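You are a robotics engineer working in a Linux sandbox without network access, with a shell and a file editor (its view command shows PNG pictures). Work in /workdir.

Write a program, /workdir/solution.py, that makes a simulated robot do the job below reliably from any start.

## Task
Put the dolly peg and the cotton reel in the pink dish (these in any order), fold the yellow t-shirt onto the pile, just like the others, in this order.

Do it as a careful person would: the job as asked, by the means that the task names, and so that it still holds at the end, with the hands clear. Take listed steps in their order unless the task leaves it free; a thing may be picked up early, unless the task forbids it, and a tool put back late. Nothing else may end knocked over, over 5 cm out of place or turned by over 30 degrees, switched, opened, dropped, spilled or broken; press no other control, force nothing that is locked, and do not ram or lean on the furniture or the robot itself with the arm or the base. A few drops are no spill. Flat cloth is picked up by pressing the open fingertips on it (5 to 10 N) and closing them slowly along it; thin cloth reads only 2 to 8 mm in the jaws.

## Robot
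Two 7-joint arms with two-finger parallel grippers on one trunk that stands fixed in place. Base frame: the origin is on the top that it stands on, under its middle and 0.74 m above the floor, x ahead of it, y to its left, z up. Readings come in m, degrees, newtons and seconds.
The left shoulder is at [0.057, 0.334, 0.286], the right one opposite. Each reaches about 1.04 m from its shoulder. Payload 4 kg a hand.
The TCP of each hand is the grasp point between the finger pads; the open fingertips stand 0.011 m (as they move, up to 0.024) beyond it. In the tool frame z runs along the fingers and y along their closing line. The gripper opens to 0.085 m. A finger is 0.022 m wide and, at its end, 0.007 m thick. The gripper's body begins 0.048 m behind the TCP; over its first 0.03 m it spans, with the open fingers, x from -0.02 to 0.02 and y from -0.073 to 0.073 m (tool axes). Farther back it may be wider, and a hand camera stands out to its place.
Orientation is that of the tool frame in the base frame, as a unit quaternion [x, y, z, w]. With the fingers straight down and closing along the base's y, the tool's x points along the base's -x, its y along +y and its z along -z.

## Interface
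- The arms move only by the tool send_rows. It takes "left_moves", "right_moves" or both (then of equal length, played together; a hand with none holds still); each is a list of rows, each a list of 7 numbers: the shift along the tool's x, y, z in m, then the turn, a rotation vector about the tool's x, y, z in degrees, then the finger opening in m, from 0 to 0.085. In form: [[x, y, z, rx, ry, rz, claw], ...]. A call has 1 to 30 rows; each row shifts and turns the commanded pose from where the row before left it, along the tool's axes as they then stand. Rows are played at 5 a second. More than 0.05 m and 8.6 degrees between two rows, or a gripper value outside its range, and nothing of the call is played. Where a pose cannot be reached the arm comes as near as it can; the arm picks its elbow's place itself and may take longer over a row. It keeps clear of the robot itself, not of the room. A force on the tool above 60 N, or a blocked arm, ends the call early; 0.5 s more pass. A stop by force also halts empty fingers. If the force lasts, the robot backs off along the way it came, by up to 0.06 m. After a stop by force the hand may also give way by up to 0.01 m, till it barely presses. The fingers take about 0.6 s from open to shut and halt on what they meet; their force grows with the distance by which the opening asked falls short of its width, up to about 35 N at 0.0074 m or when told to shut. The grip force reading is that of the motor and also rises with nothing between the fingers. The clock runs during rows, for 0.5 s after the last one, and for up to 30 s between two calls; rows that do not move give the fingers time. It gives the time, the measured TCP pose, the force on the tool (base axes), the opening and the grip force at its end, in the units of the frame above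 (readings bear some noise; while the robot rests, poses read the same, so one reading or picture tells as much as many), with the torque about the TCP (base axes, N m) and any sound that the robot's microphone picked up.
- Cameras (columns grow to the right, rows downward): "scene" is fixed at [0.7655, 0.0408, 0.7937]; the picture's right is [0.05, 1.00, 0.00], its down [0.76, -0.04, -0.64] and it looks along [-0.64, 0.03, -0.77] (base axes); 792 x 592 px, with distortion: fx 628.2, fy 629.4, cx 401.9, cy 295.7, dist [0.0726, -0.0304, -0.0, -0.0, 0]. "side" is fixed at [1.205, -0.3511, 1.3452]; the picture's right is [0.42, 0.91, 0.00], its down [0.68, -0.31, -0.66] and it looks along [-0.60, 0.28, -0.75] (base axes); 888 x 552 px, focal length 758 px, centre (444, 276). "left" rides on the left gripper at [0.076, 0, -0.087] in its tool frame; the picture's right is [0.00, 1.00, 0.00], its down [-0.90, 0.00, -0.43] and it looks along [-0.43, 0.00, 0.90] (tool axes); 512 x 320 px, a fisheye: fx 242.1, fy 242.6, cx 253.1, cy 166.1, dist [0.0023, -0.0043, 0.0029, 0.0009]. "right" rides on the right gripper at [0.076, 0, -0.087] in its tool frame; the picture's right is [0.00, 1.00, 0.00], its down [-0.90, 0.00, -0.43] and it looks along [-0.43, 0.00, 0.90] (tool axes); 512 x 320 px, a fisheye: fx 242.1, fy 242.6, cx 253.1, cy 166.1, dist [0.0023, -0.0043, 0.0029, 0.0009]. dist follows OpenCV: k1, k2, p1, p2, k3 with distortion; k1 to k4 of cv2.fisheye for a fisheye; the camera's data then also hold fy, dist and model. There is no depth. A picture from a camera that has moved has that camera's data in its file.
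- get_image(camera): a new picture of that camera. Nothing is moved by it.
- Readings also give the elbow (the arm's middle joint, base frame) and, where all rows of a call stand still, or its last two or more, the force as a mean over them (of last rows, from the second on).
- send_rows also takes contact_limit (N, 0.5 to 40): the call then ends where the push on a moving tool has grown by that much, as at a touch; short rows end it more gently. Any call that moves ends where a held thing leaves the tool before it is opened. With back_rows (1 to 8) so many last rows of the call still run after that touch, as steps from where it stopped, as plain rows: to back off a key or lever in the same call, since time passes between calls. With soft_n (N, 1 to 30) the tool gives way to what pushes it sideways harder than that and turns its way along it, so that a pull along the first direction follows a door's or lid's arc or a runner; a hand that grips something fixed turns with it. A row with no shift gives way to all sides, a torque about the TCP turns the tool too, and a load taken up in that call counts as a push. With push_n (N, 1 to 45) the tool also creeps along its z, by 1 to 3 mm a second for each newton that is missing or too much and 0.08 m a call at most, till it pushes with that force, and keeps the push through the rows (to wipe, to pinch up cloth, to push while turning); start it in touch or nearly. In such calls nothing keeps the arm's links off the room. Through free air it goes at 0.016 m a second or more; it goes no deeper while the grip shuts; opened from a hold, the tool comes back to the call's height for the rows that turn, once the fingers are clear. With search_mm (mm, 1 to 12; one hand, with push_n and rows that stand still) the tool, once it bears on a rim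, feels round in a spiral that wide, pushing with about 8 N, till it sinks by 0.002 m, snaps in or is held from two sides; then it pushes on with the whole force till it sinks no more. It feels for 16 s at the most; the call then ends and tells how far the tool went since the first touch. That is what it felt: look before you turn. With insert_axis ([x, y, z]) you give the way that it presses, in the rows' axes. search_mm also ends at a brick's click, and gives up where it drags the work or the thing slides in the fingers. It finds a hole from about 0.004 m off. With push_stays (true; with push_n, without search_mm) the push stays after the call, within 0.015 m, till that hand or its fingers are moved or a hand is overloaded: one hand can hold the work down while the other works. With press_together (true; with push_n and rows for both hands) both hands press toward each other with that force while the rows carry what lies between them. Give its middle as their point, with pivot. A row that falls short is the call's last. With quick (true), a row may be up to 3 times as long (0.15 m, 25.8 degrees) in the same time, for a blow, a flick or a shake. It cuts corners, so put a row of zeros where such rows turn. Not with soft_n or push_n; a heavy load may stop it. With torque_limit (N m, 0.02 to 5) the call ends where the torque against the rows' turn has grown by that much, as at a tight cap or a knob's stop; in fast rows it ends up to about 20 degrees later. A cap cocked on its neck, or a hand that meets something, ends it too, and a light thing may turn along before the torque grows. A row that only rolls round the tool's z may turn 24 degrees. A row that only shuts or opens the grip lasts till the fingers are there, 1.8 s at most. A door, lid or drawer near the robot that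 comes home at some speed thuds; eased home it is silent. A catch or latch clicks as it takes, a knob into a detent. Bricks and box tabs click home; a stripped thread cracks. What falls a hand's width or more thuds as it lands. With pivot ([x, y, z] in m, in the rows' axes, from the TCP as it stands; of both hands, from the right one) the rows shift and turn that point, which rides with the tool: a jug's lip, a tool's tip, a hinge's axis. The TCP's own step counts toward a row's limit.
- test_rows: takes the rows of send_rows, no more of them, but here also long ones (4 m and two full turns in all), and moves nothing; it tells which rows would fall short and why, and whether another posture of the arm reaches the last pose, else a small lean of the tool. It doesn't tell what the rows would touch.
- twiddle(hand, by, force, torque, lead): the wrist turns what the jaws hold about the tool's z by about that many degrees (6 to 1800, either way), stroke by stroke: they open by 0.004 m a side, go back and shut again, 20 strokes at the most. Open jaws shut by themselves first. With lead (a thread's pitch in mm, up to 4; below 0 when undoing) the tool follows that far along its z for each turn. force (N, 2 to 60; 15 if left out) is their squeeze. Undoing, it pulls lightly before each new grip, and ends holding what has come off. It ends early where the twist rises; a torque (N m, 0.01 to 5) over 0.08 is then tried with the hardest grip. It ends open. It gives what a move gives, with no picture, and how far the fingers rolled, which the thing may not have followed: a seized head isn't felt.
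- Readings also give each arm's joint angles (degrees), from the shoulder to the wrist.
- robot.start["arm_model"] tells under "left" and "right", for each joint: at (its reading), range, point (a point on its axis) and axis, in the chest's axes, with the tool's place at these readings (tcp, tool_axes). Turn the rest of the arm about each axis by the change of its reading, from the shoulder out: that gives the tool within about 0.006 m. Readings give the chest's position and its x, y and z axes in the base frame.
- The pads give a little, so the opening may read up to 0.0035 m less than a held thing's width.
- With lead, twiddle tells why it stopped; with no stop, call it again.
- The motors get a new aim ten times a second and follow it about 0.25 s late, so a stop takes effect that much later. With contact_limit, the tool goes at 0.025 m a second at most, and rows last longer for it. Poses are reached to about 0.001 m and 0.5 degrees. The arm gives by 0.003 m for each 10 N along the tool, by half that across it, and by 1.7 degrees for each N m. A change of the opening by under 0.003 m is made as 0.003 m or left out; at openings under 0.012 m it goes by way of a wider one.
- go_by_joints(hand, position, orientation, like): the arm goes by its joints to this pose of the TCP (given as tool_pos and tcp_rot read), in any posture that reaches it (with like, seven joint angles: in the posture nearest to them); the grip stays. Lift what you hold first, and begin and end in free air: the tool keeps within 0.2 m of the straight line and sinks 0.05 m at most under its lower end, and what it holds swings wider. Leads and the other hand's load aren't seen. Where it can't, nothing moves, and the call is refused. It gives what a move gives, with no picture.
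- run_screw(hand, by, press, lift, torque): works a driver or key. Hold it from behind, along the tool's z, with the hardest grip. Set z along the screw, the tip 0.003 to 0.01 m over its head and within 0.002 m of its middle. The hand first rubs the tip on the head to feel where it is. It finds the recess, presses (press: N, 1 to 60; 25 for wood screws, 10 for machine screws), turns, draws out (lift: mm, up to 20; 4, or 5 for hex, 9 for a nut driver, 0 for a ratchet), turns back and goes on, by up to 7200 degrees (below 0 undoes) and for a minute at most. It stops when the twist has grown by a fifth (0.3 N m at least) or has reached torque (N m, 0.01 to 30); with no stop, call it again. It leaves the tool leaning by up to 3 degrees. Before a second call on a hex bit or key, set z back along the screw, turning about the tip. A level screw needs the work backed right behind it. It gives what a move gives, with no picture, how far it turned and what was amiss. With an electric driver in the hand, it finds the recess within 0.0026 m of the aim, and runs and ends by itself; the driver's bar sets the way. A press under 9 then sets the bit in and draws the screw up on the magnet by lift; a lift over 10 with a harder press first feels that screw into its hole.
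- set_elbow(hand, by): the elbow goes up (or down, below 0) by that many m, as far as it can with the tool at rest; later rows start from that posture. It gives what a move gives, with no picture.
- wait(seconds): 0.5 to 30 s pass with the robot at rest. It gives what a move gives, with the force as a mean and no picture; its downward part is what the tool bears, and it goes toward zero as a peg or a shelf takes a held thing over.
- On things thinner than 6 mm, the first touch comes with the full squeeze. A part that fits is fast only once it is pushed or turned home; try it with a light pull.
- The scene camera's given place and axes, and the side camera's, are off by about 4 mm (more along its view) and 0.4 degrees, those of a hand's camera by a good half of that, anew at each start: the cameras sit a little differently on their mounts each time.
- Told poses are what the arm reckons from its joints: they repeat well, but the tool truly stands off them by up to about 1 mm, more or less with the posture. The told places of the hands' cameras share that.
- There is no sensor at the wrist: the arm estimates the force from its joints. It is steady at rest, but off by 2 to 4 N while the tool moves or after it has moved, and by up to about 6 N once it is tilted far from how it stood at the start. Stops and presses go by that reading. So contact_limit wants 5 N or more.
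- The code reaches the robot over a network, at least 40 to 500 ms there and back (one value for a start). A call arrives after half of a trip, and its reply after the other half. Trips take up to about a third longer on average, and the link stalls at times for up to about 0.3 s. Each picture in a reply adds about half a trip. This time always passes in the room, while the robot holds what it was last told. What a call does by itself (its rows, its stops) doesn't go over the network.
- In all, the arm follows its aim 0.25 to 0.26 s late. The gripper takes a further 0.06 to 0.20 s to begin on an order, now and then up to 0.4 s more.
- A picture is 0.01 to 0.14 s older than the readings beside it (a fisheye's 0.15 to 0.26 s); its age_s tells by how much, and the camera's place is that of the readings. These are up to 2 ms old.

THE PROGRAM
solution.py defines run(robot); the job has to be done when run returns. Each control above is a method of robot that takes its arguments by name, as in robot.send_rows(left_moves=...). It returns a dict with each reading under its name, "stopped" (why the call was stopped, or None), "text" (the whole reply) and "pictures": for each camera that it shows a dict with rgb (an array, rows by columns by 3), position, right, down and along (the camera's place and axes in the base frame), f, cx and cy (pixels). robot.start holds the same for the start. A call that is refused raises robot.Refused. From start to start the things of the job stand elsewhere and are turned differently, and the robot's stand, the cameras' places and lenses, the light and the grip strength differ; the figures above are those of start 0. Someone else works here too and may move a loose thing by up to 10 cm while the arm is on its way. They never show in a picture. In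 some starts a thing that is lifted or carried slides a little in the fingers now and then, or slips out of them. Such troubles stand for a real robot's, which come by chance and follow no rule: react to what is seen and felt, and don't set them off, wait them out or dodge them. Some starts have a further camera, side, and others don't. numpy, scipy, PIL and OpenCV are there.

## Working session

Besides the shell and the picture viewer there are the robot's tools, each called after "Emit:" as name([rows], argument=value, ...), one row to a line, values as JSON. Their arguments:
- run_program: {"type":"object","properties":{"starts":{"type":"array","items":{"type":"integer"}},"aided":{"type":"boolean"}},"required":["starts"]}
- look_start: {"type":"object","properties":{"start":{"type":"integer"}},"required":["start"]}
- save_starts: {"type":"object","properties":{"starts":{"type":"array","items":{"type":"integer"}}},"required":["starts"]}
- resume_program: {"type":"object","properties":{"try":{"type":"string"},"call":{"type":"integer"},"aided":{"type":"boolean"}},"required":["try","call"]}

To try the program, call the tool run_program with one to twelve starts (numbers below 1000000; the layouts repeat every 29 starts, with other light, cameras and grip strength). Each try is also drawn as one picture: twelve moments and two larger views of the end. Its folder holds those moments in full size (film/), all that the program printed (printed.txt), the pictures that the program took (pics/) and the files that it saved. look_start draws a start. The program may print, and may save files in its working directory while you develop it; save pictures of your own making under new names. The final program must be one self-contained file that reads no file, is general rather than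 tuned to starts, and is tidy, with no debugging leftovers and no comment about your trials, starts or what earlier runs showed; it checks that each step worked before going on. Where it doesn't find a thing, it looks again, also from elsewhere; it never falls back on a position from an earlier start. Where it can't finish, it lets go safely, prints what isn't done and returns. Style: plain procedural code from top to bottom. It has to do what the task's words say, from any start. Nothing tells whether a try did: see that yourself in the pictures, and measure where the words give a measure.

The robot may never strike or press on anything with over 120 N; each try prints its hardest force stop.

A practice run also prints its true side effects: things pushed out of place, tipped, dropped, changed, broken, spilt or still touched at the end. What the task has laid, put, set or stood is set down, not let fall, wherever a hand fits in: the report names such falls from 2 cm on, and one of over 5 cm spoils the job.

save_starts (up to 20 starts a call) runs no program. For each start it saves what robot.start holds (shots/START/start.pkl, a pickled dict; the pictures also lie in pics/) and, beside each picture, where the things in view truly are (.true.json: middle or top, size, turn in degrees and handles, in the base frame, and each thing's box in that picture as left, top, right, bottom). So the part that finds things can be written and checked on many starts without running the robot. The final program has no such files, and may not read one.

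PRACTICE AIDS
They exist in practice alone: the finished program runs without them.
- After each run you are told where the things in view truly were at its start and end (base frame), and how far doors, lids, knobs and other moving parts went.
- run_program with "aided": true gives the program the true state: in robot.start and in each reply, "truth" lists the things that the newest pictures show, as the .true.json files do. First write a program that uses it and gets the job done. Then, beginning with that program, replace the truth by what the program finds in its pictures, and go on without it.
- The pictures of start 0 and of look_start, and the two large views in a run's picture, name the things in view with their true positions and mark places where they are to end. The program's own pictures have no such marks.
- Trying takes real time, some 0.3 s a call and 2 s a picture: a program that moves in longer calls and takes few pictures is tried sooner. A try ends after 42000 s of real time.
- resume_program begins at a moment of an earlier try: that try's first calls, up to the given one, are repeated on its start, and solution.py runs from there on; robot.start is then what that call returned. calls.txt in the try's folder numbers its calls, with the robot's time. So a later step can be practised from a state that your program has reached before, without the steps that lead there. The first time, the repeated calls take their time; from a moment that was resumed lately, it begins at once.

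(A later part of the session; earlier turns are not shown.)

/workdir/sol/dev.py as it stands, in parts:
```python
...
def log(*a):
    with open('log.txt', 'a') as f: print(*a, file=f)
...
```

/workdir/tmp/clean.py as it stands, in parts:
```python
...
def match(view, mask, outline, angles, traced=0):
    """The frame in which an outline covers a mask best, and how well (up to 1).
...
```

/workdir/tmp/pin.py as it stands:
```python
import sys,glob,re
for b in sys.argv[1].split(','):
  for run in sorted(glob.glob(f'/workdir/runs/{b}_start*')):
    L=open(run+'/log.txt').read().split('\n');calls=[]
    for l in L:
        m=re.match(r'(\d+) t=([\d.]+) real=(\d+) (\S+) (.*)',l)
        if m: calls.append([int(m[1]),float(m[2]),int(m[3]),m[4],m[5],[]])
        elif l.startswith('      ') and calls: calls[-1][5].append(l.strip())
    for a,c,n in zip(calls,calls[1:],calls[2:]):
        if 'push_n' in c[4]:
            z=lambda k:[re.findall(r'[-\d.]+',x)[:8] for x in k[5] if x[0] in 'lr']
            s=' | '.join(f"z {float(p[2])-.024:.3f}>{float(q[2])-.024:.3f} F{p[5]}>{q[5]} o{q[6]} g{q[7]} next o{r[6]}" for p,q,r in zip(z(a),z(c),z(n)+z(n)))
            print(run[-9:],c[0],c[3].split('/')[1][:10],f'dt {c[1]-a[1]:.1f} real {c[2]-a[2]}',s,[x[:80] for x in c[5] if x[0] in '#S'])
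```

View /workdir/tmp/o.png

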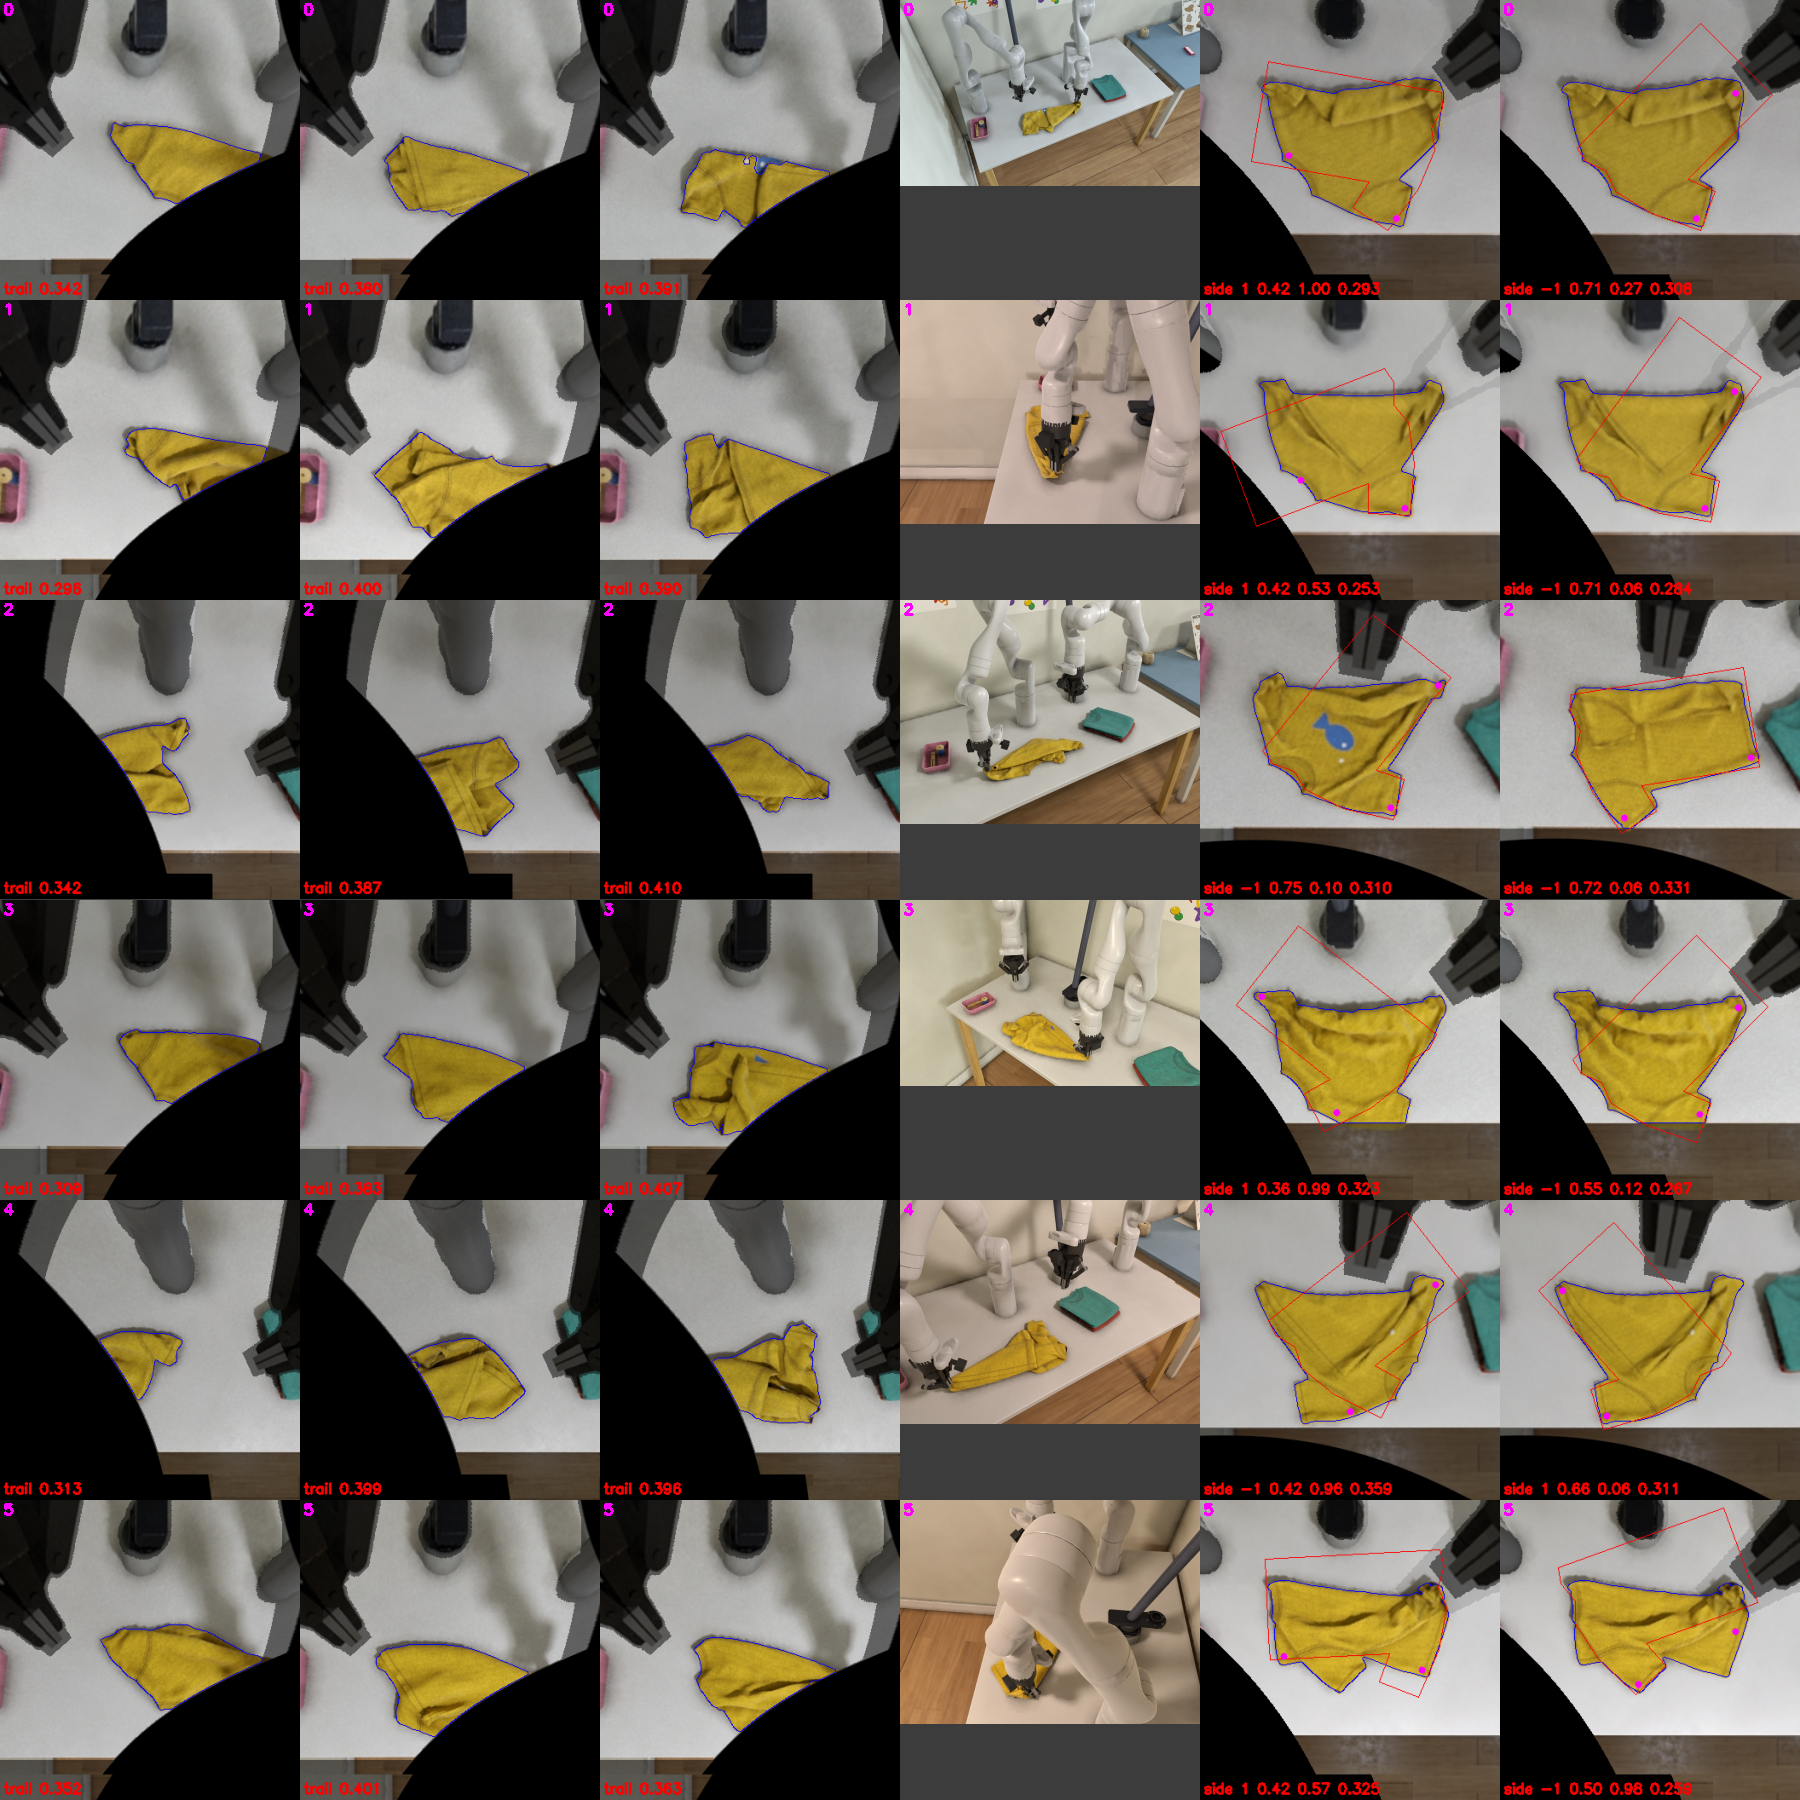

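View /workdir/tmp/o2.png

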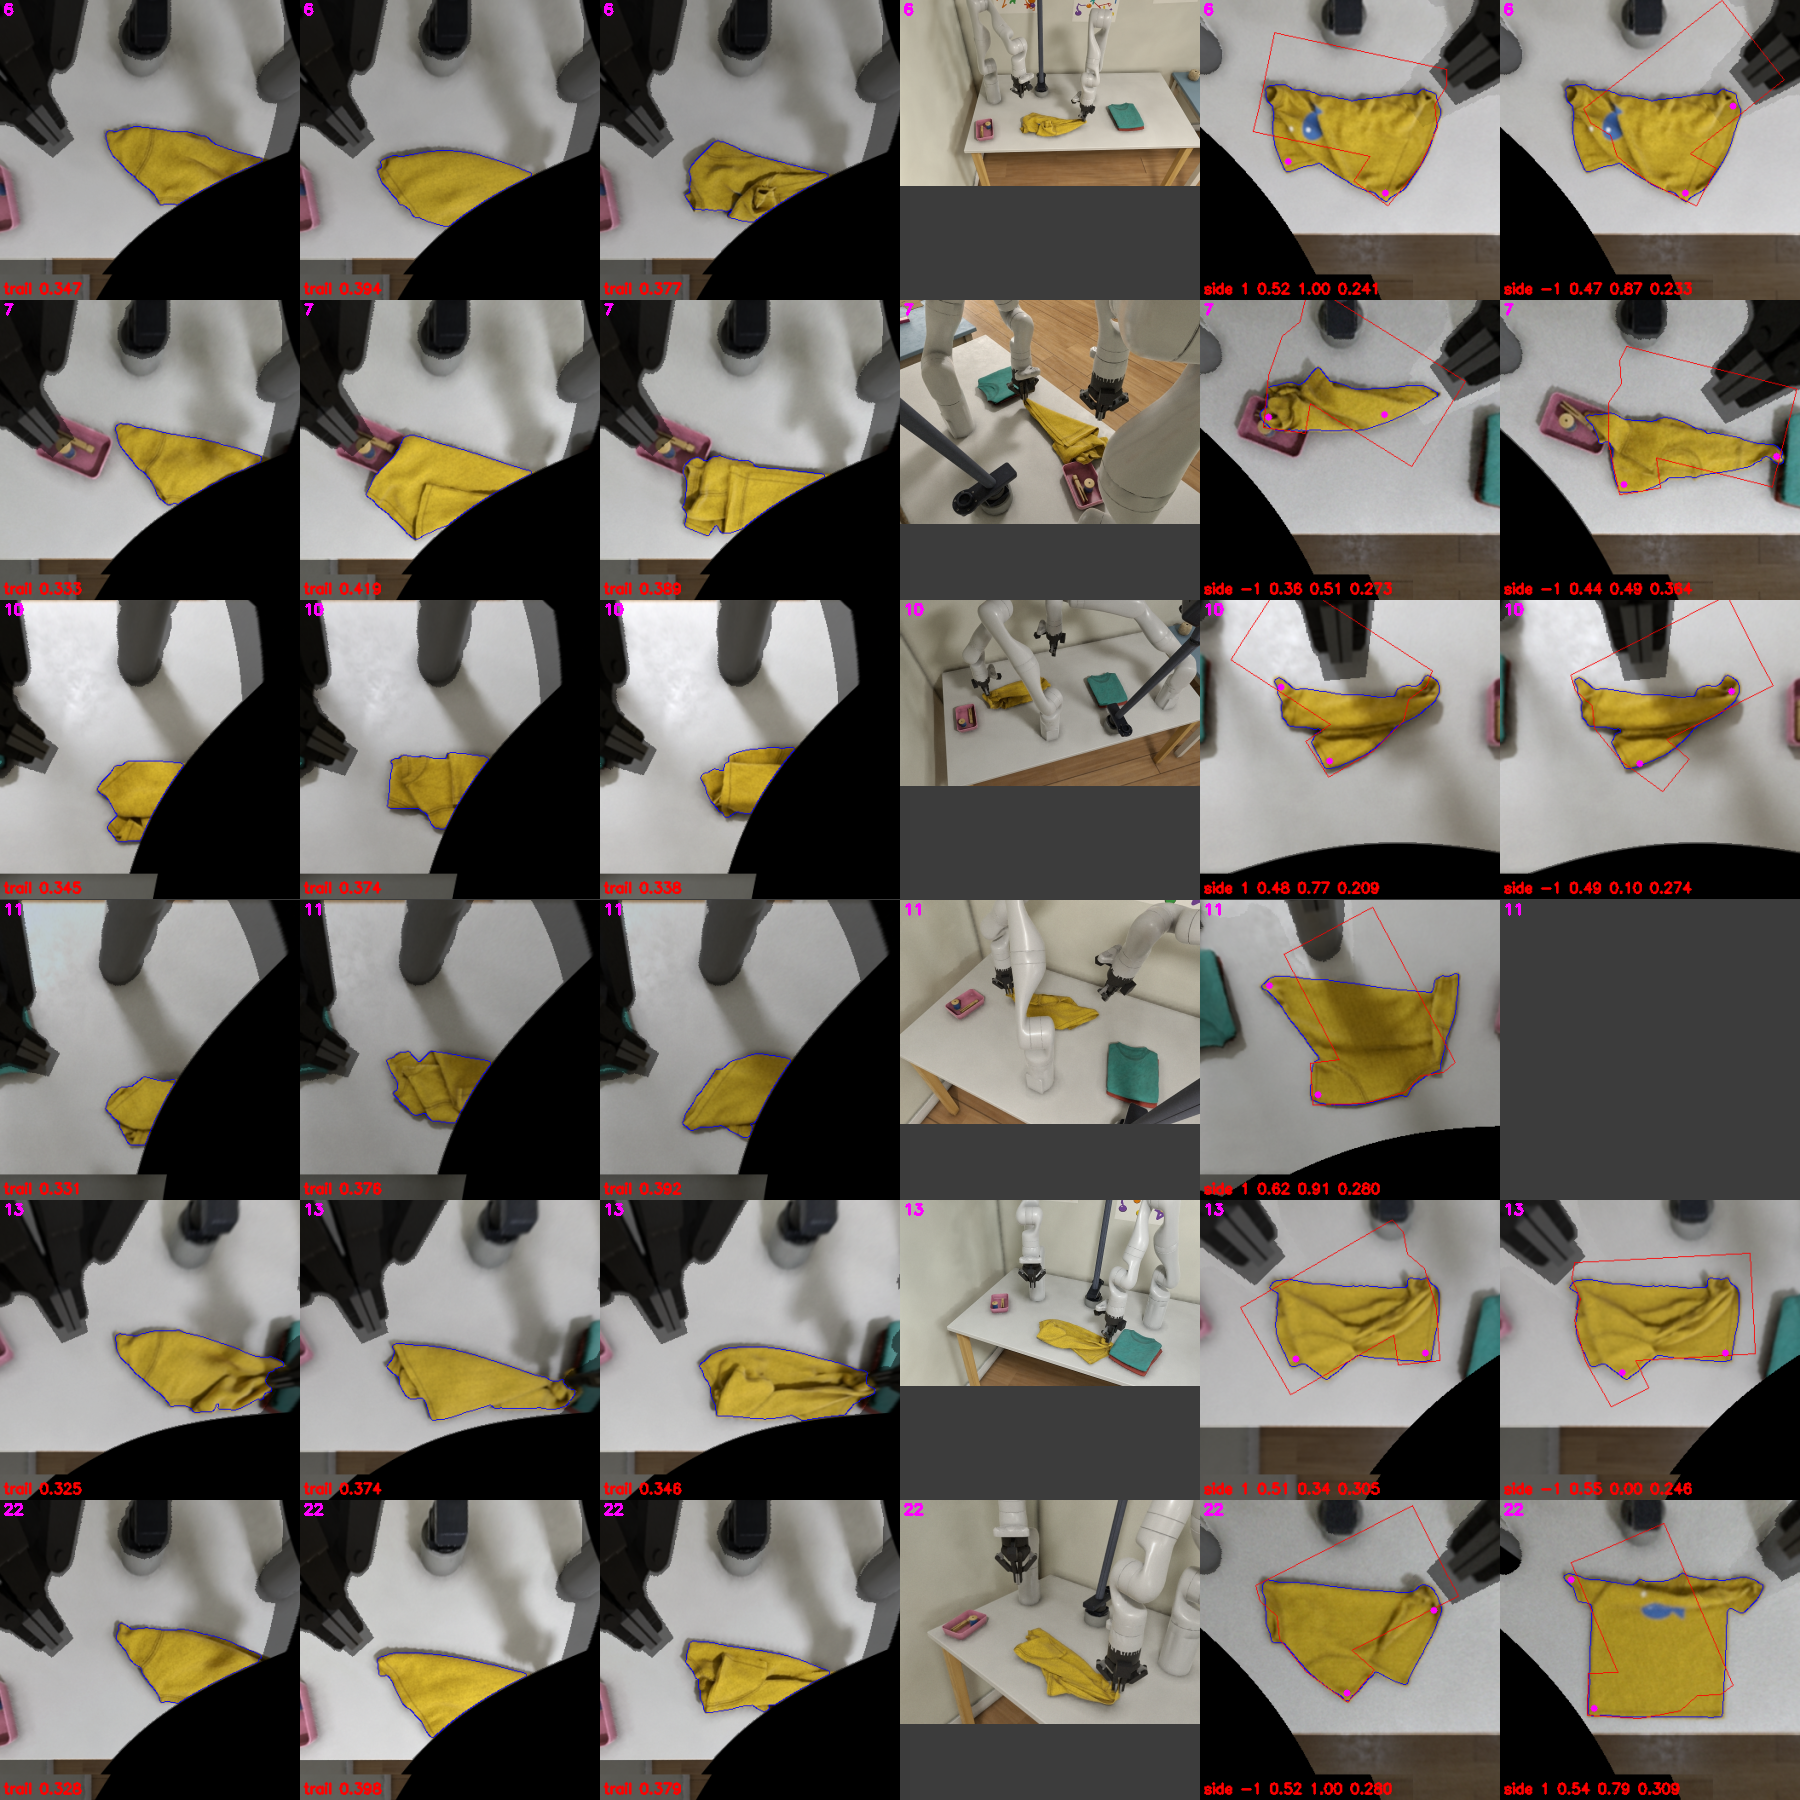

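```bash
cd /workdir/tmp; ls sol012; sed -n '/^def draw_out/,/^def fold_over/p' sol012/4_cloth.py | head -70; grep -n "def hang_and_lay" -A16 sol012/4_cloth.py; cd ../runs; for s in $(ls -d 012_start* | sed 's/012_start//' | sort -n); do echo "== $s"; awk '/^[0-9]+ t=/{t=$2; r=$3} /^SHOW|^LOOK|^AGAIN|^END/{ sub(/\{.*/,""); if ($2!="down" && $2!="laid") printf "%s|", $0; }' 012_start$s/log.txt | sed 's/SHOW //g' | cut -c1-400; echo; done
```

```text
1_motion.py
2_sight.py
3_things.py
4_cloth.py
9_run.py
build.sh
dev.py
variants.py
def draw_out(robot, spot, outward, height):
    """Hang the shirt from a spot, trail it over the table, take its far corner too and lay it between the hands."""
    (first, second), (x, y) = now["hands"], now["work"]
    side = SIDE[first]
    start, end = np.array([[x + 0.06, y - side * 0.19], [x + 0.06, y + side * 0.24]])
    aside = out_of_way(second, [spot, start])
    pose, _ = easiest(first, level_poses([*spot, height], outward + np.radians([-30, -15, 0, 15, 30])), aside)
    move(robot, {first: [(at_height(now[first], max(now[first][2], 0.2)), None)], second: [(aside, None)]})
    if not pinch(robot, {first: pose}):
        return
    middle = 0.6 * spot + 0.4 * start
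    if not carry(robot, {first: [[*spot, 0.15], [*middle, 0.42], [*start, 0.56], [*start, 0.44], [*end, 0.05]]}):
        return
    view, mask = cloth_in([look_at(robot, second, start + [0, side * 0.06], 0.36)], now["work"], 0.01)
    show(robot, 'trail', view, mask)
    if not mask.any():
        return
    spot, outward = farthest_corner(view, mask, now[first][:2])
    pose, _ = easiest(second, level_poses([*spot, 0.008], outward + np.radians([-20, 0, 20])))
    if pinch(robot, {second: pose}):
        span = min(np.linalg.norm(now[first][:3] - now[second][:3]) - 0.02, 0.46)
        routes = hang_and_lay(np.array([[x - 0.09, y + SIDE[hand] * span / 2] for hand in HANDS]))
        carry(robot, {hand: [at_height(now[hand][:3], 0.1), *route] for hand, route in zip(HANDS, routes)})


def fold_over(frame, sign, grips):
222:def hang_and_lay(ends):
223-    """Routes that hang the shirt up in front of the table and draw it inward, to two places."""
224-    front = now["table"][1][0]
225-    out = min(front + 0.1, now["room"][1][0] - 0.07)
226-    low = 0.5 if out < front + 0.05 else 0.3
227-    routes = []
228-    for x, y in ends:
229-        drop = x - ends[:, 0].min()
230-        routes.append([[front - 0.12, y, 0.56 - drop], [out, y, 0.56 - drop], [out, y, low - drop],
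231-                       [0.4 * out + 0.6 * ends[:, 0].min() + 0.7 * drop, y, 0.2 - 0.7 * drop], [x, y, 0.02]])
232-    return routes
233-
234-
235-def draw_out(robot, spot, outward, height):
236-    """Hang the shirt from a spot, trail it over the table, take its far corner too and lay it between the hands."""
237-    (first, second), (x, y) = now["hands"], now["work"]
238-    side = SIDE[first]
== 0
look 0.53 0.28 0 0.000 0.000 |trail |look 0.58 0.66 0 0.149 0.020 |trail |look 0.67 0.66 1 0.243 -0.053 |hang |look 0.65 0.89 0 0.104 0.054 |strip 0.207 0.415 0.97 |packet 0.205 0.225 0.99 |failed |

== 1
look 0.50 0.34 0 0.000 0.000 |trail |look 0.47 0.37 0 0.026 0.012 |trail |look 0.68 0.74 1 0.188 -0.037 |hang |look 0.62 0.80 0 0.083 0.076 |look 0.54 0.74 0 0.015 0.077 |hang |look 0.65 0.57 0 -0.000 0.004 |hang |look 0.67 0.83 1 0.094 0.086 |

== 2
look 0.52 0.43 0 0.000 0.000 |trail |look 0.42 0.30 0 0.019 -0.009 |trail |look 0.71 0.73 0 0.220 -0.044 |hang |look 0.56 0.84 1 0.055 0.141 |hang |look 0.74 0.80 1 0.026 0.077 |hang |look 0.57 0.86 0 0.108 0.121 |strip 0.189 0.414 1.00 |

== 3
look 0.51 0.29 0 0.000 0.000 |trail |look 0.58 0.67 0 0.086 0.006 |hang |look 0.55 0.52 0 0.102 -0.047 |trail |look 0.64 0.66 1 0.232 -0.051 |hang |look 0.64 0.62 0 0.134 -0.040 |hang |

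== 5
look 0.55 0.29 0 0.000 0.000 |trail |look 0.51 0.45 0 0.084 -0.035 |trail |look 0.64 0.56 0 0.159 -0.053 |hang |look 0.66 0.70 0 0.115 -0.018 |hang |look 0.63 0.56 1 -0.009 0.034 |hang |look 0.60 0.89 1 0.123 0.094 |hang |

== 6
look 0.51 0.28 0 0.000 0.000 |trail |look 0.56 0.66 0 0.172 -0.027 |hang |look 0.57 0.63 0 0.075 0.032 |hang |look 0.58 0.65 0 0.094 0.038 |hang |look 0.55 0.94 1 0.125 0.016 |

== 7
look 0.47 0.36 0 0.000 0.000 |trail |look 0.54 0.56 0 0.112 -0.014 |trail |look 0.71 0.59 1 0.219 -0.067 |hang |look 0.66 0.88 0 0.102 0.061 |strip 0.198 0.409 0.95 |failed |

== 9
look 0.46 0.33 0 0.000 0.000 |trail |look 0.54 0.72 0 0.123 -0.008 |hang |look 0.59 0.65 0 0.073 0.038 |hang |look 0.60 0.67 0 0.128 0.017 |hang |look 0.58 0.59 0 0.044 0.027 |hang |

== 10
look 0.45 0.35 0 0.000 0.000 |trail |look 0.58 0.37 0 0.037 -0.018 |trail |look 0.71 0.68 1 0.190 -0.041 |hang |look 0.75 0.84 0 0.121 0.040 |hang |look 0.80 0.85 1 0.076 0.099 |hang |look 0.64 0.85 0 0.072 0.111 |

== 12
look 0.50 0.29 0 0.000 0.000 |trail |look 0.59 0.62 0 0.082 -0.002 |hang |look 0.52 0.52 0 0.021 0.005 |trail |look 0.46 0.37 0 0.000 0.000 |trail |look 0.50 0.46 0 0.053 -0.019 |look 0.50 0.39 0 0.054 -0.020 |trail |

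== 13
look 0.54 0.32 0 0.000 0.000 |trail |look 0.53 0.60 0 0.127 -0.037 |hang |look 0.59 0.53 0 0.054 -0.004 |trail |look 0.72 0.60 0 0.138 -0.050 |hang |look 0.71 0.85 0 0.099 0.045 |look 0.49 0.33 0 0.066 -0.028 |trail |

== 22
look 0.45 0.33 0 0.000 0.000 |trail |look 0.70 0.56 0 0.087 -0.034 |hang |look 0.61 0.65 0 0.088 -0.003 |trail |look 0.60 0.64 0 0.214 0.045 |hang |look 0.56 0.75 0 0.148 0.090 |hang |
```

```bash
cd /workdir/tmp; python pin.py 013 | cut -c1-200 | awk '{k=$1" "$3; c[k]++; if (c[k]<=7) print}' | head -90
```

```text
13_start0 76 trail dt 9.4 real 707 z 0.020>0.007 F1.6>7.8 o0.0064 g15.7 next o0.0048 []
13_start0 86 trail dt 8.2 real 322 z 0.010>0.005 F2.9>7.8 o0.0045 g10.3 next o0.0038 []
13_start0 96 trail dt 7.5 real 277 z 0.011>0.004 F2.1>7.0 o0.0038 g35.0 next o0.0035 []
13_start0 102 draw_out dt 3.6 real 190 z 0.008>0.003 F0.1>7.6 o0.0032 g34.9 next o0.0035 []
13_start0 114 trail dt 3.5 real 102 z 0.013>0.001 F1.3>8.6 o0.0 g28.3 next o0.0301 []
13_start0 124 trail dt 3.0 real 72 z 0.012>0.001 F1.0>7.9 o0.0 g28.2 next o0.0301 []
13_start0 134 trail dt 2.9 real 104 z 0.012>0.002 F1.1>7.6 o0.0 g27.9 next o0.0301 []
13_start0 144 trail dt 3.0 real 109 z 0.010>0.002 F1.6>6.7 o0.0 g28.5 next o0.0301 []
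13_start1 75 trail dt 4.9 real 198 z 0.019>0.006 F1.3>8.3 o0.0041 g42.2 next o0.0036 []
13_start1 85 trail dt 7.2 real 239 z 0.009>0.004 F0.2>8.3 o0.0036 g16.6 next o0.0036 []
13_start1 95 trail dt 3.2 real 110 z 0.009>0.003 F0.8>8.0 o0.0036 g27.0 next o0.0032 []
13_start1 101 draw_out dt 2.3 real 95 z 0.008>0.004 F-1.3>8.0 o0.0028 g41.9 next o0.0028 []
13_start1 115 trail dt 6.5 real 238 z 0.012>0.002 F2.0>7.8 o0.0 g0.0 next o0.03 []
13_start1 127 trail dt 6.6 real 194 z 0.011>0.002 F0.6>7.7 o0.0 g0.0 next o0.03 []
13_start1 139 trail dt 6.4 real 270 z 0.011>0.002 F0.4>6.5 o0.0 g0.1 next o0.03 []
13_start1 151 trail dt 2.8 real 64 z 0.011>0.002 F1.5>7.4 o0.0 g33.8 next o0.03 []
13_start1 188 draw_out dt 6.7 real 277 z 0.008>0.002 F-0.6>8.1 o0.0041 g9.1 next o0.0032 []
13_start1 226 draw_out dt 3.5 real 218 z 0.009>0.003 F-0.4>9.9 o0.0052 g29.4 next o0.0036 []
13_start1 248 draw_out dt 3.0 real 154 z 0.008>0.006 F0.8>8.6 o0.0041 g41.9 next o0.0028 []
3_start10 76 trail dt 5.4 real 305 z 0.020>0.010 F2.6>8.4 o0.004 g27.0 next o0.004 []
3_start10 86 trail dt 8.2 real 220 z 0.010>0.002 F1.1>7.2 o0.004 g10.2 next o0.004 []
3_start10 95 trail dt 4.4 real 166 z 0.010>0.004 F1.8>7.4 o0.0044 g26.7 next o0.004 []
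3_start10 101 draw_out dt 7.5 real 431 z 0.009>0.003 F0.2>7.9 o0.0068 g10.2 next o0.004 []
3_start10 110 trail dt 4.5 real 200 z 0.013>0.005 F1.7>7.1 o0.004 g26.6 next o0.0035 []
3_start10 120 trail dt 3.8 real 172 z 0.010>0.002 F0.2>7.7 o0.004 g26.8 next o0.0035 []
3_start10 130 trail dt 3.7 real 110 z 0.011>0.003 F0.3>7.3 o0.004 g27.2 next o0.004 []
3_start10 136 draw_out dt 4.0 real 166 z 0.007>0.003 F0.5>8.7 o0.0044 g27.0 next o0.004 []
3_start10 145 trail dt 3.4 real 124 z 0.014>0.005 F0.9>6.5 o0.0044 g26.3 next o0.0044 []
3_start10 169 draw_out dt 7.2 real 434 z 0.008>0.003 F0.9>8.1 o0.004 g9.4 next o0.0029 []
3_start11 93 trail dt 4.4 real 410 z 0.020>0.009 F0.4>10.5 o0.0076 g12.5 next o0.0068 []
3_start11 103 trail dt 3.9 real 114 z 0.010>0.002 F-0.2>8.5 o0.0036 g23.4 next o0.0036 []
3_start11 112 trail dt 3.4 real 132 z 0.010>0.005 F-0.2>7.5 o0.0056 g16.6 next o0.0056 []
3_start11 118 draw_out dt 11.7 real 654 z 0.008>0.001 F-1.0>7.8 o0.004 g5.7 next o0.0056 []
3_start11 129 trail dt 8.0 real 341 z 0.014>0.003 F-3.0>12.2 o0.004 g23.8 next o0.0036 []
3_start11 138 trail dt 7.8 real 263 z 0.010>0.003 F-1.6>8.1 o0.004 g4.5 next o0.0036 []
3_start11 147 trail dt 7.5 real 259 z 0.011>0.004 F0.4>7.2 o0.0059 g10.3 next o0.0049 []
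3_start11 153 draw_out dt 8.0 real 290 z 0.010>0.002 F-0.4>7.7 o0.0032 g8.1 next o0.0049 []
3_start11 163 trail dt 8.6 real 293 z 0.012>0.007 F-0.7>8.2 o0.0065 g10.1 next o0.0043 []
3_start13 85 trail dt 3.4 real 170 z 0.018>0.010 F1.4>8.1 o0.0048 g36.8 next o0.0048 []
3_start13 94 trail dt 7.4 real 255 z 0.009>0.004 F1.0>7.8 o0.0041 g14.0 next o0.0032 []
3_start13 104 trail dt 7.2 real 298 z 0.009>0.004 F0.2>8.0 o0.0032 g14.5 next o0.0032 []
3_start13 110 draw_out dt 7.8 real 490 z 0.009>0.003 F0.5>7.9 o0.0041 g11.0 next o0.0032 []
3_start13 123 trail dt 8.4 real 418 z 0.013>0.003 F1.9>7.9 o0.0036 g7.2 next o0.0032 []
3_start13 132 trail dt 3.2 real 157 z 0.009>0.004 F0.8>7.4 o0.0036 g24.5 next o0.0032 []
3_start13 142 trail dt 3.3 real 113 z 0.010>0.003 F0.1>7.7 o0.006 g15.6 next o0.0048 []
3_start13 148 draw_out dt 3.2 real 151 z 0.009>0.004 F-0.9>7.5 o0.0032 g36.9 next o0.0048 []
3_start13 160 trail dt 4.0 real 109 z 0.014>0.004 F0.6>7.9 o0.0044 g37.1 next o0.0041 []
3_start13 185 draw_out dt 7.2 real 282 z 0.008>0.004 F0.8>8.0 o0.006 g13.6 next o0.0036 []
3_start13 196 lay_flat dt 8.2 real 531 z 0.010>0.004 F1.1>7.8 o0.0044 g37.0 next o0.0041 | z 0.011>0.005 F1.2>10.4 o0.0032 g5.3 next o0.0027 []
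13_start2 71 trail dt 5.2 real 246 z 0.020>0.008 F2.1>8.0 o0.0044 g29.1 next o0.004 []
13_start2 80 trail dt 4.0 real 136 z 0.013>0.005 F1.2>7.2 o0.0032 g28.8 next o0.0032 []
13_start2 90 trail dt 4.8 real 173 z 0.011>0.002 F0.4>7.8 o0.0032 g29.1 next o0.0028 []
13_start2 96 draw_out dt 3.2 real 136 z 0.008>0.004 F1.1>7.4 o0.0048 g17.3 next o0.0036 []
13_start2 106 lay_flat dt 3.6 real 129 z 0.007>0.001 F-0.3>7.6 o0.0036 g29.0 next o0.0032 | z 0.009>0.002 F0.0>6.9 o0.0032 g28.8 next o0.0028 []
13_start2 121 fold_far_s dt 7.8 real 329 z 0.008>0.002 F1.4>8.9 o0.0028 g13.6 next o0.0024 | z 0.009>0.002 F1.0>8.0 o0.0024 g12.0 next o0.0024 []
13_start2 130 fold_in_ha dt 7.8 real 485 z 0.011>0.005 F0.3>8.5 o0.0036 g11.8 next o0.0032 | z 0.011>0.004 F1.6>8.3 o0.004 g28.5 next o0.004 []
13_start2 156 put_on_pil dt 8.2 real 477 z 0.016>0.007 F-0.2>10.4 o0.0064 g17.0 next o0.0052 | z 0.015>0.008 F0.7>8.5 o0.0068 g14.1 next o0.006 []
13_start2 198 trail dt 4.0 real 165 z 0.054>0.045 F-0.3>8.6 o0.004 g28.8 next o0.004 []
13_start2 208 trail dt 3.1 real 90 z 0.010>0.003 F-0.5>5.7 o0.0036 g28.6 next o0.0036 []
13_start2 218 trail dt 4.4 real 132 z 0.010>0.003 F0.6>7.2 o0.0036 g28.6 next o0.0032 []
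13_start2 224 draw_out dt 2.8 real 160 z 0.007>0.004 F2.8>8.0 o0.0052 g18.5 next o0.0044 []
13_start2 234 trail dt 3.5 real 171 z 0.012>0.003 F-0.5>7.1 o0.0072 g19.8 next o0.0072 []
3_start22 78 trail dt 8.2 real 666 z 0.019>0.009 F0.8>8.2 o0.0064 g8.6 next o0.0059 []
3_start22 88 trail dt 7.3 real 217 z 0.010>0.004 F1.0>8.9 o0.0059 g10.2 next o0.0044 []
3_start22 98 trail dt 3.2 real 110 z 0.011>0.004 F0.2>7.6 o0.0053 g13.7 next o0.004 []
3_start22 104 draw_out dt 2.8 real 153 z 0.008>0.004 F-0.4>7.5 o0.0048 g20.7 next o0.004 []
3_start22 115 trail dt 8.1 real 370 z 0.012>0.004 F0.4>7.9 o0.004 g5.6 next o0.0029 []
3_start22 124 trail dt 7.7 real 392 z 0.008>0.005 F2.4>7.8 o0.0048 g6.2 next o0.0035 []
3_start22 133 trail dt 7.2 real 332 z 0.010>0.005 F0.7>8.3 o0.0064 g9.0 next o0.0053 []
3_start22 139 draw_out dt 3.8 real 159 z 0.008>0.002 F0.5>8.2 o0.0033 g21.0 next o0.0048 []
3_start22 152 trail dt 7.2 real 378 z 0.014>0.009 F-0.2>8.4 o0.0079 g10.6 next o0.0073 []
3_start22 177 draw_out dt 3.4 real 215 z 0.009>0.003 F0.3>6.8 o0.0055 g14.6 next o0.0048 []
13_start3 90 trail dt 4.2 real 304 z 0.020>0.007 F0.0>9.5 o0.0049 g23.3 next o0.0049 []
13_start3 100 trail dt 3.4 real 97 z 0.008>0.005 F2.3>7.6 o0.0035 g34.7 next o0.0035 []
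13_start3 110 trail dt 7.4 real 262 z 0.011>0.003 F-1.2>8.5 o0.0032 g14.1 next o0.0028 []
13_start3 116 draw_out dt 2.8 real 166 z 0.009>0.005 F1.7>8.0 o0.0049 g24.1 next o0.0028 []
13_start3 128 trail dt 2.8 real 82 z 0.012>0.002 F2.7>8.7 o0.0 g28.5 next o0.0301 []
13_start3 138 trail dt 1.8 real 65 z 0.012>0.005 F1.2>-0.5 o0.0 g28.3 next o0.0301 []
13_start3 148 trail dt 1.8 real 55 z 0.012>0.007 F0.3>-0.4 o0.0 g28.5 next o0.0301 []
13_start3 158 trail dt 2.5 real 59 z 0.012>0.002 F-0.3>6.1 o0.0 g27.5 next o0.0301 []
13_start3 253 draw_out dt 7.6 real 275 z 0.009>0.003 F-0.5>8.7 o0.0049 g34.4 next o0.0046 []
13_start4 72 trail dt 8.1 real 592 z 0.018>0.008 F0.7>8.4 o0.0065 g12.5 next o0.0059 []
13_start4 81 trail dt 11.3 real 327 z 0.012>0.004 F0.4>6.8 o0.0032 g6.5 next o0.0032 []
13_start4 90 trail dt 11.7 real 392 z 0.008>0.002 F0.4>9.3 o0.0027 g15.5 next o0.0027 []
13_start4 96 draw_out dt 7.9 real 402 z 0.009>0.002 F1.1>7.6 o0.0035 g11.0 next o0.0032 []
13_start4 106 trail dt 7.9 real 243 z 0.011>0.002 F0.8>8.1 o0.0032 g7.0 next o0.0027 []
13_start4 113 draw_out dt 2.9 real 130 z 0.009>0.002 F0.3>8.6 o0.0041 g21.0 next o0.0032 []
13_start4 123 trail dt 3.9 real 92 z 0.012>0.002 F-0.4>8.9 o0.0027 g33.1 next o0.0027 []
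13_start4 130 draw_out dt 3.5 real 119 z 0.008>0.002 F2.0>8.9 o0.0051 g26.2 next o0.0049 []
13_start4 143 trail dt 7.9 real 240 z 0.012>0.003 F1.3>6.9 o0.0043 g9.1 next o0.0041 []
```

```bash
cd /workdir/tmp; cat > tr.py <<'E'
import sys,glob,re,ast,numpy as np
for run in sorted(glob.glob(f'/workdir/runs/{sys.argv[1]}_start*'),key=lambda s:int(s.split('start')[1])):
    pos={};n=0;print(run[-10:])
    for l in open(run+'/log.txt'):
        m=re.match(r'      ([lr]) (\[.*?\]) F\S+ \S+ \S+ o([\d.]+)',l)
        if m: pos[m[1]]=(np.array(eval(m[2])),float(m[3]))
        if l.startswith('SHOW trail'):
            t=ast.literal_eval(l[l.index('{'):]);h=min(pos,key=lambda k:pos[k][0][2]);p=pos[h][0]-[0,0,.024]
            P=np.array(t['own_corners']+[t['neck']]);d=np.linalg.norm(P-p,axis=1);n+=1
            if n<=int(sys.argv[2]): print('  ',l[5:16],h,p.round(2),' hem0 %.2f hem1 %.2f tip2 %.2f tip3 %.2f neck %.2f'%tuple(d),' z',P[:,2].round(3))
E
python tr.py 013 6
```

```text
013_start0
   trail 0.342 l [0.31 0.26 0.05]  hem0 0.23 hem1 0.14 tip2 0.01 tip3 0.36 neck 0.19  z [0.002 0.002 0.048 0.008 0.002]
   trail 0.380 l [0.31 0.26 0.04]  hem0 0.31 hem1 0.39 tip2 0.37 tip3 0.02 neck 0.20  z [0.031 0.002 0.006 0.048 0.005]
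   trail 0.391 l [0.31 0.26 0.05]  hem0 0.21 hem1 0.03 tip2 0.28 tip3 0.40 neck 0.33  z [0.025 0.053 0.005 0.004 0.002]
013_start1
   trail 0.296 l [0.32 0.26 0.05]  hem0 0.11 hem1 0.03 tip2 0.01 tip3 0.32 neck 0.17  z [0.002 0.032 0.052 0.006 0.014]
   trail 0.400 l [0.32 0.26 0.05]  hem0 0.32 hem1 0.43 tip2 0.37 tip3 0.02 neck 0.13  z [0.021 0.003 0.02  0.044 0.035]
   trail 0.390 l [0.32 0.26 0.05]  hem0 0.26 hem1 0.02 tip2 0.22 tip3 0.39 neck 0.38  z [0.026 0.054 0.001 0.001 0.01 ]
   trail 0.417 l [0.32 0.26 0.05]  hem0 0.33 hem1 0.22 tip2 0.02 tip3 0.42 neck 0.23  z [0.001 0.005 0.034 0.003 0.002]
   trail 0.372 l [0.32 0.26 0.05]  hem0 0.27 hem1 0.39 tip2 0.27 tip3 0.01 neck 0.17  z [0.026 0.002 0.001 0.05  0.002]
   trail 0.384 l [0.31 0.26 0.04]  hem0 0.18 hem1 0.01 tip2 0.31 tip3 0.40 neck 0.36  z [0.002 0.047 0.033 0.006 0.014]
013_start2
   trail 0.342 r [ 0.33 -0.62  0.05]  hem0 0.34 hem1 0.20 tip2 0.01 tip3 0.35 neck 0.14  z [0.002 0.004 0.043 0.001 0.001]
   trail 0.387 r [ 0.33 -0.62  0.05]  hem0 0.25 hem1 0.38 tip2 0.40 tip3 0.02 neck 0.21  z [0.036 0.002 0.008 0.034 0.011]
   trail 0.410 r [ 0.33 -0.62  0.05]  hem0 0.43 hem1 0.26 tip2 0.03 tip3 0.32 neck 0.20  z [0.002 0.005 0.057 0.005 0.002]
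   trail 0.390 r [ 0.33 -0.62  0.05]  hem0 0.06 hem1 0.09 tip2 0.32 tip3 0.35 neck 0.37  z [0.02  0.002 0.001 0.021 0.002]
   trail 0.338 r [ 0.33 -0.62  0.05]  hem0 0.36 hem1 0.28 tip2 0.12 tip3 0.26 neck 0.05  z [0.003 0.002 0.041 0.044 0.015]
   trail 0.413 r [ 0.33 -0.62  0.05]  hem0 0.02 hem1 0.25 tip2 0.36 tip3 0.22 neck 0.39  z [0.049 0.047 0.001 0.005 0.031]
013_start3
   trail 0.309 l [0.29 0.26 0.05]  hem0 0.14 hem1 0.03 tip2 0.01 tip3 0.31 neck 0.19  z [0.016 0.028 0.048 0.001 0.002]
   trail 0.383 l [0.29 0.26 0.04]  hem0 0.32 hem1 0.41 tip2 0.34 tip3 0.03 neck 0.15  z [0.012 0.002 0.005 0.04  0.002]
   trail 0.407 l [0.29 0.26 0.05]  hem0 0.28 hem1 0.02 tip2 0.29 tip3 0.43 neck 0.38  z [0.025 0.053 0.01  0.005 0.004]
   trail 0.422 l [0.29 0.26 0.05]  hem0 0.37 hem1 0.28 tip2 0.05 tip3 0.44 neck 0.22  z [0.002 0.009 0.026 0.008 0.004]
   trail 0.364 l [0.29 0.26 0.05]  hem0 0.30 hem1 0.37 tip2 0.29 tip3 0.01 neck 0.17  z [0.027 0.002 0.001 0.05  0.017]
   trail 0.295 l [0.29 0.26 0.05]  hem0 0.12 hem1 0.02 tip2 0.29 tip3 0.30 neck 0.23  z [0.01  0.043 0.035 0.014 0.002]
013_start4
   trail 0.313 r [ 0.33 -0.63  0.05]  hem0 0.13 hem1 0.04 tip2 0.01 tip3 0.31 neck 0.11  z [0.002 0.02  0.045 0.001 0.001]
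   trail 0.399 r [ 0.33 -0.63  0.05]  hem0 0.28 hem1 0.42 tip2 0.36 tip3 0.01 neck 0.21  z [0.026 0.006 0.003 0.05  0.024]
   trail 0.396 r [ 0.33 -0.63  0.05]  hem0 0.25 hem1 0.01 tip2 0.24 tip3 0.40 neck 0.40  z [0.024 0.047 0.001 0.011 0.034]
   trail 0.442 r [ 0.33 -0.63  0.05]  hem0 0.36 hem1 0.28 tip2 0.01 tip3 0.45 neck 0.24  z [0.002 0.002 0.05  0.014 0.008]
   trail 0.445 r [ 0.33 -0.63  0.05]  hem0 0.37 hem1 0.28 tip2 0.01 tip3 0.45 neck 0.24  z [0.002 0.006 0.06  0.007 0.022]
   trail 0.447 r [ 0.33 -0.63  0.05]  hem0 0.36 hem1 0.31 tip2 0.01 tip3 0.46 neck 0.24  z [0.002 0.001 0.062 0.001 0.022]
013_start5
   trail 0.352 l [0.31 0.26 0.05]  hem0 0.25 hem1 0.12 tip2 0.01 tip3 0.37 neck 0.18  z [0.002 0.001 0.046 0.009 0.008]
   trail 0.401 l [0.31 0.26 0.05]  hem0 0.32 hem1 0.41 tip2 0.34 tip3 0.00 neck 0.22  z [0.021 0.002 0.008 0.046 0.004]
   trail 0.363 l [0.31 0.26 0.05]  hem0 0.15 hem1 0.02 tip2 0.27 tip3 0.34 neck 0.37  z [0.002 0.056 0.007 0.002 0.002]
   trail 0.356 l [0.31 0.26 0.05]  hem0 0.37 hem1 0.32 tip2 0.23 tip3 0.13 neck 0.03  z [0.006 0.002 0.021 0.032 0.065]
   trail 0.346 l [0.31 0.26 0.04]  hem0 0.07 hem1 0.08 tip2 0.32 tip3 0.26 neck 0.33  z [0.036 0.031 0.028 0.001 0.002]
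   trail 0.350 l [0.31 0.26 0.05]  hem0 0.37 hem1 0.29 tip2 0.11 tip3 0.25 neck 0.04  z [0.002 0.007 0.036 0.034 0.024]
013_start6
   trail 0.347 l [0.31 0.26 0.05]  hem0 0.25 hem1 0.13 tip2 0.01 tip3 0.37 neck 0.18  z [0.002 0.001 0.042 0.006 0.002]
   trail 0.394 l [0.31 0.26 0.05]  hem0 0.26 hem1 0.40 tip2 0.37 tip3 0.01 neck 0.19  z [0.001 0.002 0.017 0.044 0.003]
   trail 0.377 l [0.31 0.26 0.04]  hem0 0.18 hem1 0.06 tip2 0.31 tip3 0.26 neck 0.38  z [0.024 0.038 0.011 0.001 0.019]
   trail 0.359 l [0.32 0.26 0.05]  hem0 0.38 hem1 0.33 tip2 0.18 tip3 0.16 neck 0.03  z [0.005 0.002 0.001 0.047 0.066]
   trail 0.396 l [0.31 0.26 0.05]  hem0 0.01 hem1 0.26 tip2 0.32 tip3 0.24 neck 0.38  z [0.054 0.047 0.001 0.001 0.015]
   trail 0.325 l [0.31 0.26 0.04]  hem0 0.30 hem1 0.29 tip2 0.05 tip3 0.28 neck 0.07  z [0.008 0.025 0.045 0.02  0.002]
013_start7
   trail 0.333 l [0.31 0.26 0.05]  hem0 0.24 hem1 0.17 tip2 0.01 tip3 0.35 neck 0.16  z [0.002 0.008 0.045 0.01  0.015]
   trail 0.419 l [0.31 0.26 0.05]  hem0 0.30 hem1 0.43 tip2 0.37 tip3 0.00 neck 0.19  z [0.024 0.002 0.019 0.049 0.002]
   trail 0.389 l [0.31 0.26 0.04]  hem0 0.25 hem1 0.02 tip2 0.34 tip3 0.38 neck 0.38  z [0.031 0.035 0.011 0.001 0.042]
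   trail 0.420 l [0.31 0.26 0.05]  hem0 0.23 hem1 0.01 tip2 0.33 tip3 0.43 neck 0.37  z [0.004 0.048 0.007 0.005 0.031]
   trail 0.406 l [0.31 0.26 0.05]  hem0 0.23 hem1 0.29 tip2 0.41 tip3 0.01 neck 0.19  z [0.001 0.005 0.033 0.044 0.028]
   trail 0.413 l [0.31 0.26 0.05]  hem0 0.24 hem1 0.30 tip2 0.41 tip3 0.04 neck 0.19  z [0.001 0.004 0.035 0.032 0.028]
13_start10
   trail 0.345 l [0.35 0.6  0.05]  hem0 0.37 hem1 0.22 tip2 0.04 tip3 0.35 neck 0.16  z [0.005 0.001 0.048 0.001 0.01 ]
   trail 0.374 l [0.35 0.6  0.05]  hem0 0.02 hem1 0.24 tip2 0.37 tip3 0.24 neck 0.36  z [0.047 0.032 0.001 0.001 0.015]
   trail 0.338 l [0.35 0.6  0.05]  hem0 0.35 hem1 0.31 tip2 0.04 tip3 0.29 neck 0.10  z [0.002 0.016 0.043 0.001 0.021]
   trail 0.413 l [0.35 0.6  0.05]  hem0 0.43 hem1 0.33 tip2 0.05 tip3 0.35 neck 0.11  z [0.002 0.032 0.035 0.038 0.008]
   trail 0.384 l [0.35 0.6  0.05]  hem0 0.03 hem1 0.22 tip2 0.40 tip3 0.28 neck 0.35  z [0.049 0.027 0.001 0.01  0.002]
   trail 0.375 l [0.35 0.6  0.05]  hem0 0.36 hem1 0.25 tip2 0.01 tip3 0.40 neck 0.19  z [0.004 0.002 0.043 0.006 0.005]
13_start11
   trail 0.331 l [0.35 0.65 0.05]  hem0 0.35 hem1 0.21 tip2 0.01 tip3 0.32 neck 0.10  z [0.002 0.005 0.045 0.001 0.01 ]
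   trail 0.376 l [0.35 0.64 0.05]  hem0 0.01 hem1 0.23 tip2 0.37 tip3 0.23 neck 0.36  z [0.045 0.032 0.001 0.001 0.022]
   trail 0.392 l [0.35 0.65 0.05]  hem0 0.41 hem1 0.20 tip2 0.00 tip3 0.36 neck 0.19  z [0.002 0.001 0.048 0.001 0.021]
   trail 0.367 l [0.35 0.64 0.05]  hem0 0.03 hem1 0.24 tip2 0.30 tip3 0.29 neck 0.37  z [0.05  0.032 0.001 0.032 0.006]
   trail 0.397 l [0.35 0.64 0.05]  hem0 0.41 hem1 0.39 tip2 0.18 tip3 0.14 neck 0.01  z [0.002 0.012 0.006 0.001 0.048]
   trail 0.331 l [0.35 0.64 0.05]  hem0 0.02 hem1 0.01 tip2 0.20 tip3 0.27 neck 0.34  z [0.042 0.039 0.013 0.036 0.008]
13_start13
   trail 0.325 l [0.33 0.15 0.05]  hem0 0.22 hem1 0.12 tip2 0.01 tip3 0.35 neck 0.16  z [0.002 0.001 0.045 0.007 0.002]
   trail 0.374 l [0.33 0.15 0.04]  hem0 0.30 hem1 0.39 tip2 0.36 tip3 0.01 neck 0.18  z [0.003 0.002 0.001 0.04  0.004]
   trail 0.346 l [0.33 0.15 0.05]  hem0 0.14 hem1 0.02 tip2 0.29 tip3 0.27 neck 0.36  z [0.008 0.041 0.045 0.001 0.009]
   trail 0.432 l [0.33 0.15 0.05]  hem0 0.42 hem1 0.32 tip2 0.01 tip3 0.45 neck 0.22  z [0.002 0.016 0.043 0.004 0.01 ]
   trail 0.378 l [0.33 0.15 0.05]  hem0 0.30 hem1 0.41 tip2 0.33 tip3 0.02 neck 0.20  z [0.002 0.01  0.001 0.043 0.035]
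   trail 0.363 l [0.33 0.15 0.05]  hem0 0.21 hem1 0.01 tip2 0.28 tip3 0.31 neck 0.36  z [0.002 0.045 0.026 0.001 0.003]
13_start22
   trail 0.328 l [0.31 0.26 0.05]  hem0 0.21 hem1 0.13 tip2 0.01 tip3 0.35 neck 0.18  z [0.002 0.002 0.043 0.013 0.002]
   trail 0.398 l [0.31 0.26 0.05]  hem0 0.30 hem1 0.41 tip2 0.36 tip3 0.01 neck 0.17  z [0.004 0.003 0.003 0.056 0.002]
   trail 0.379 l [0.31 0.26 0.04]  hem0 0.19 hem1 0.02 tip2 0.32 tip3 0.31 neck 0.37  z [0.022 0.059 0.032 0.001 0.033]
   trail 0.365 l [0.31 0.26 0.05]  hem0 0.37 hem1 0.31 tip2 0.28 tip3 0.11 neck 0.03  z [0.009 0.002 0.039 0.011 0.046]
   trail 0.373 l [0.31 0.26 0.05]  hem0 0.09 hem1 0.16 tip2 0.39 tip3 0.27 neck 0.37  z [0.033 0.007 0.026 0.001 0.002]
   trail 0.347 l [0.31 0.26 0.05]  hem0 0.36 hem1 0.19 tip2 0.02 tip3 0.26 neck 0.04  z [0.002 0.002 0.053 0.017 0.044]
```

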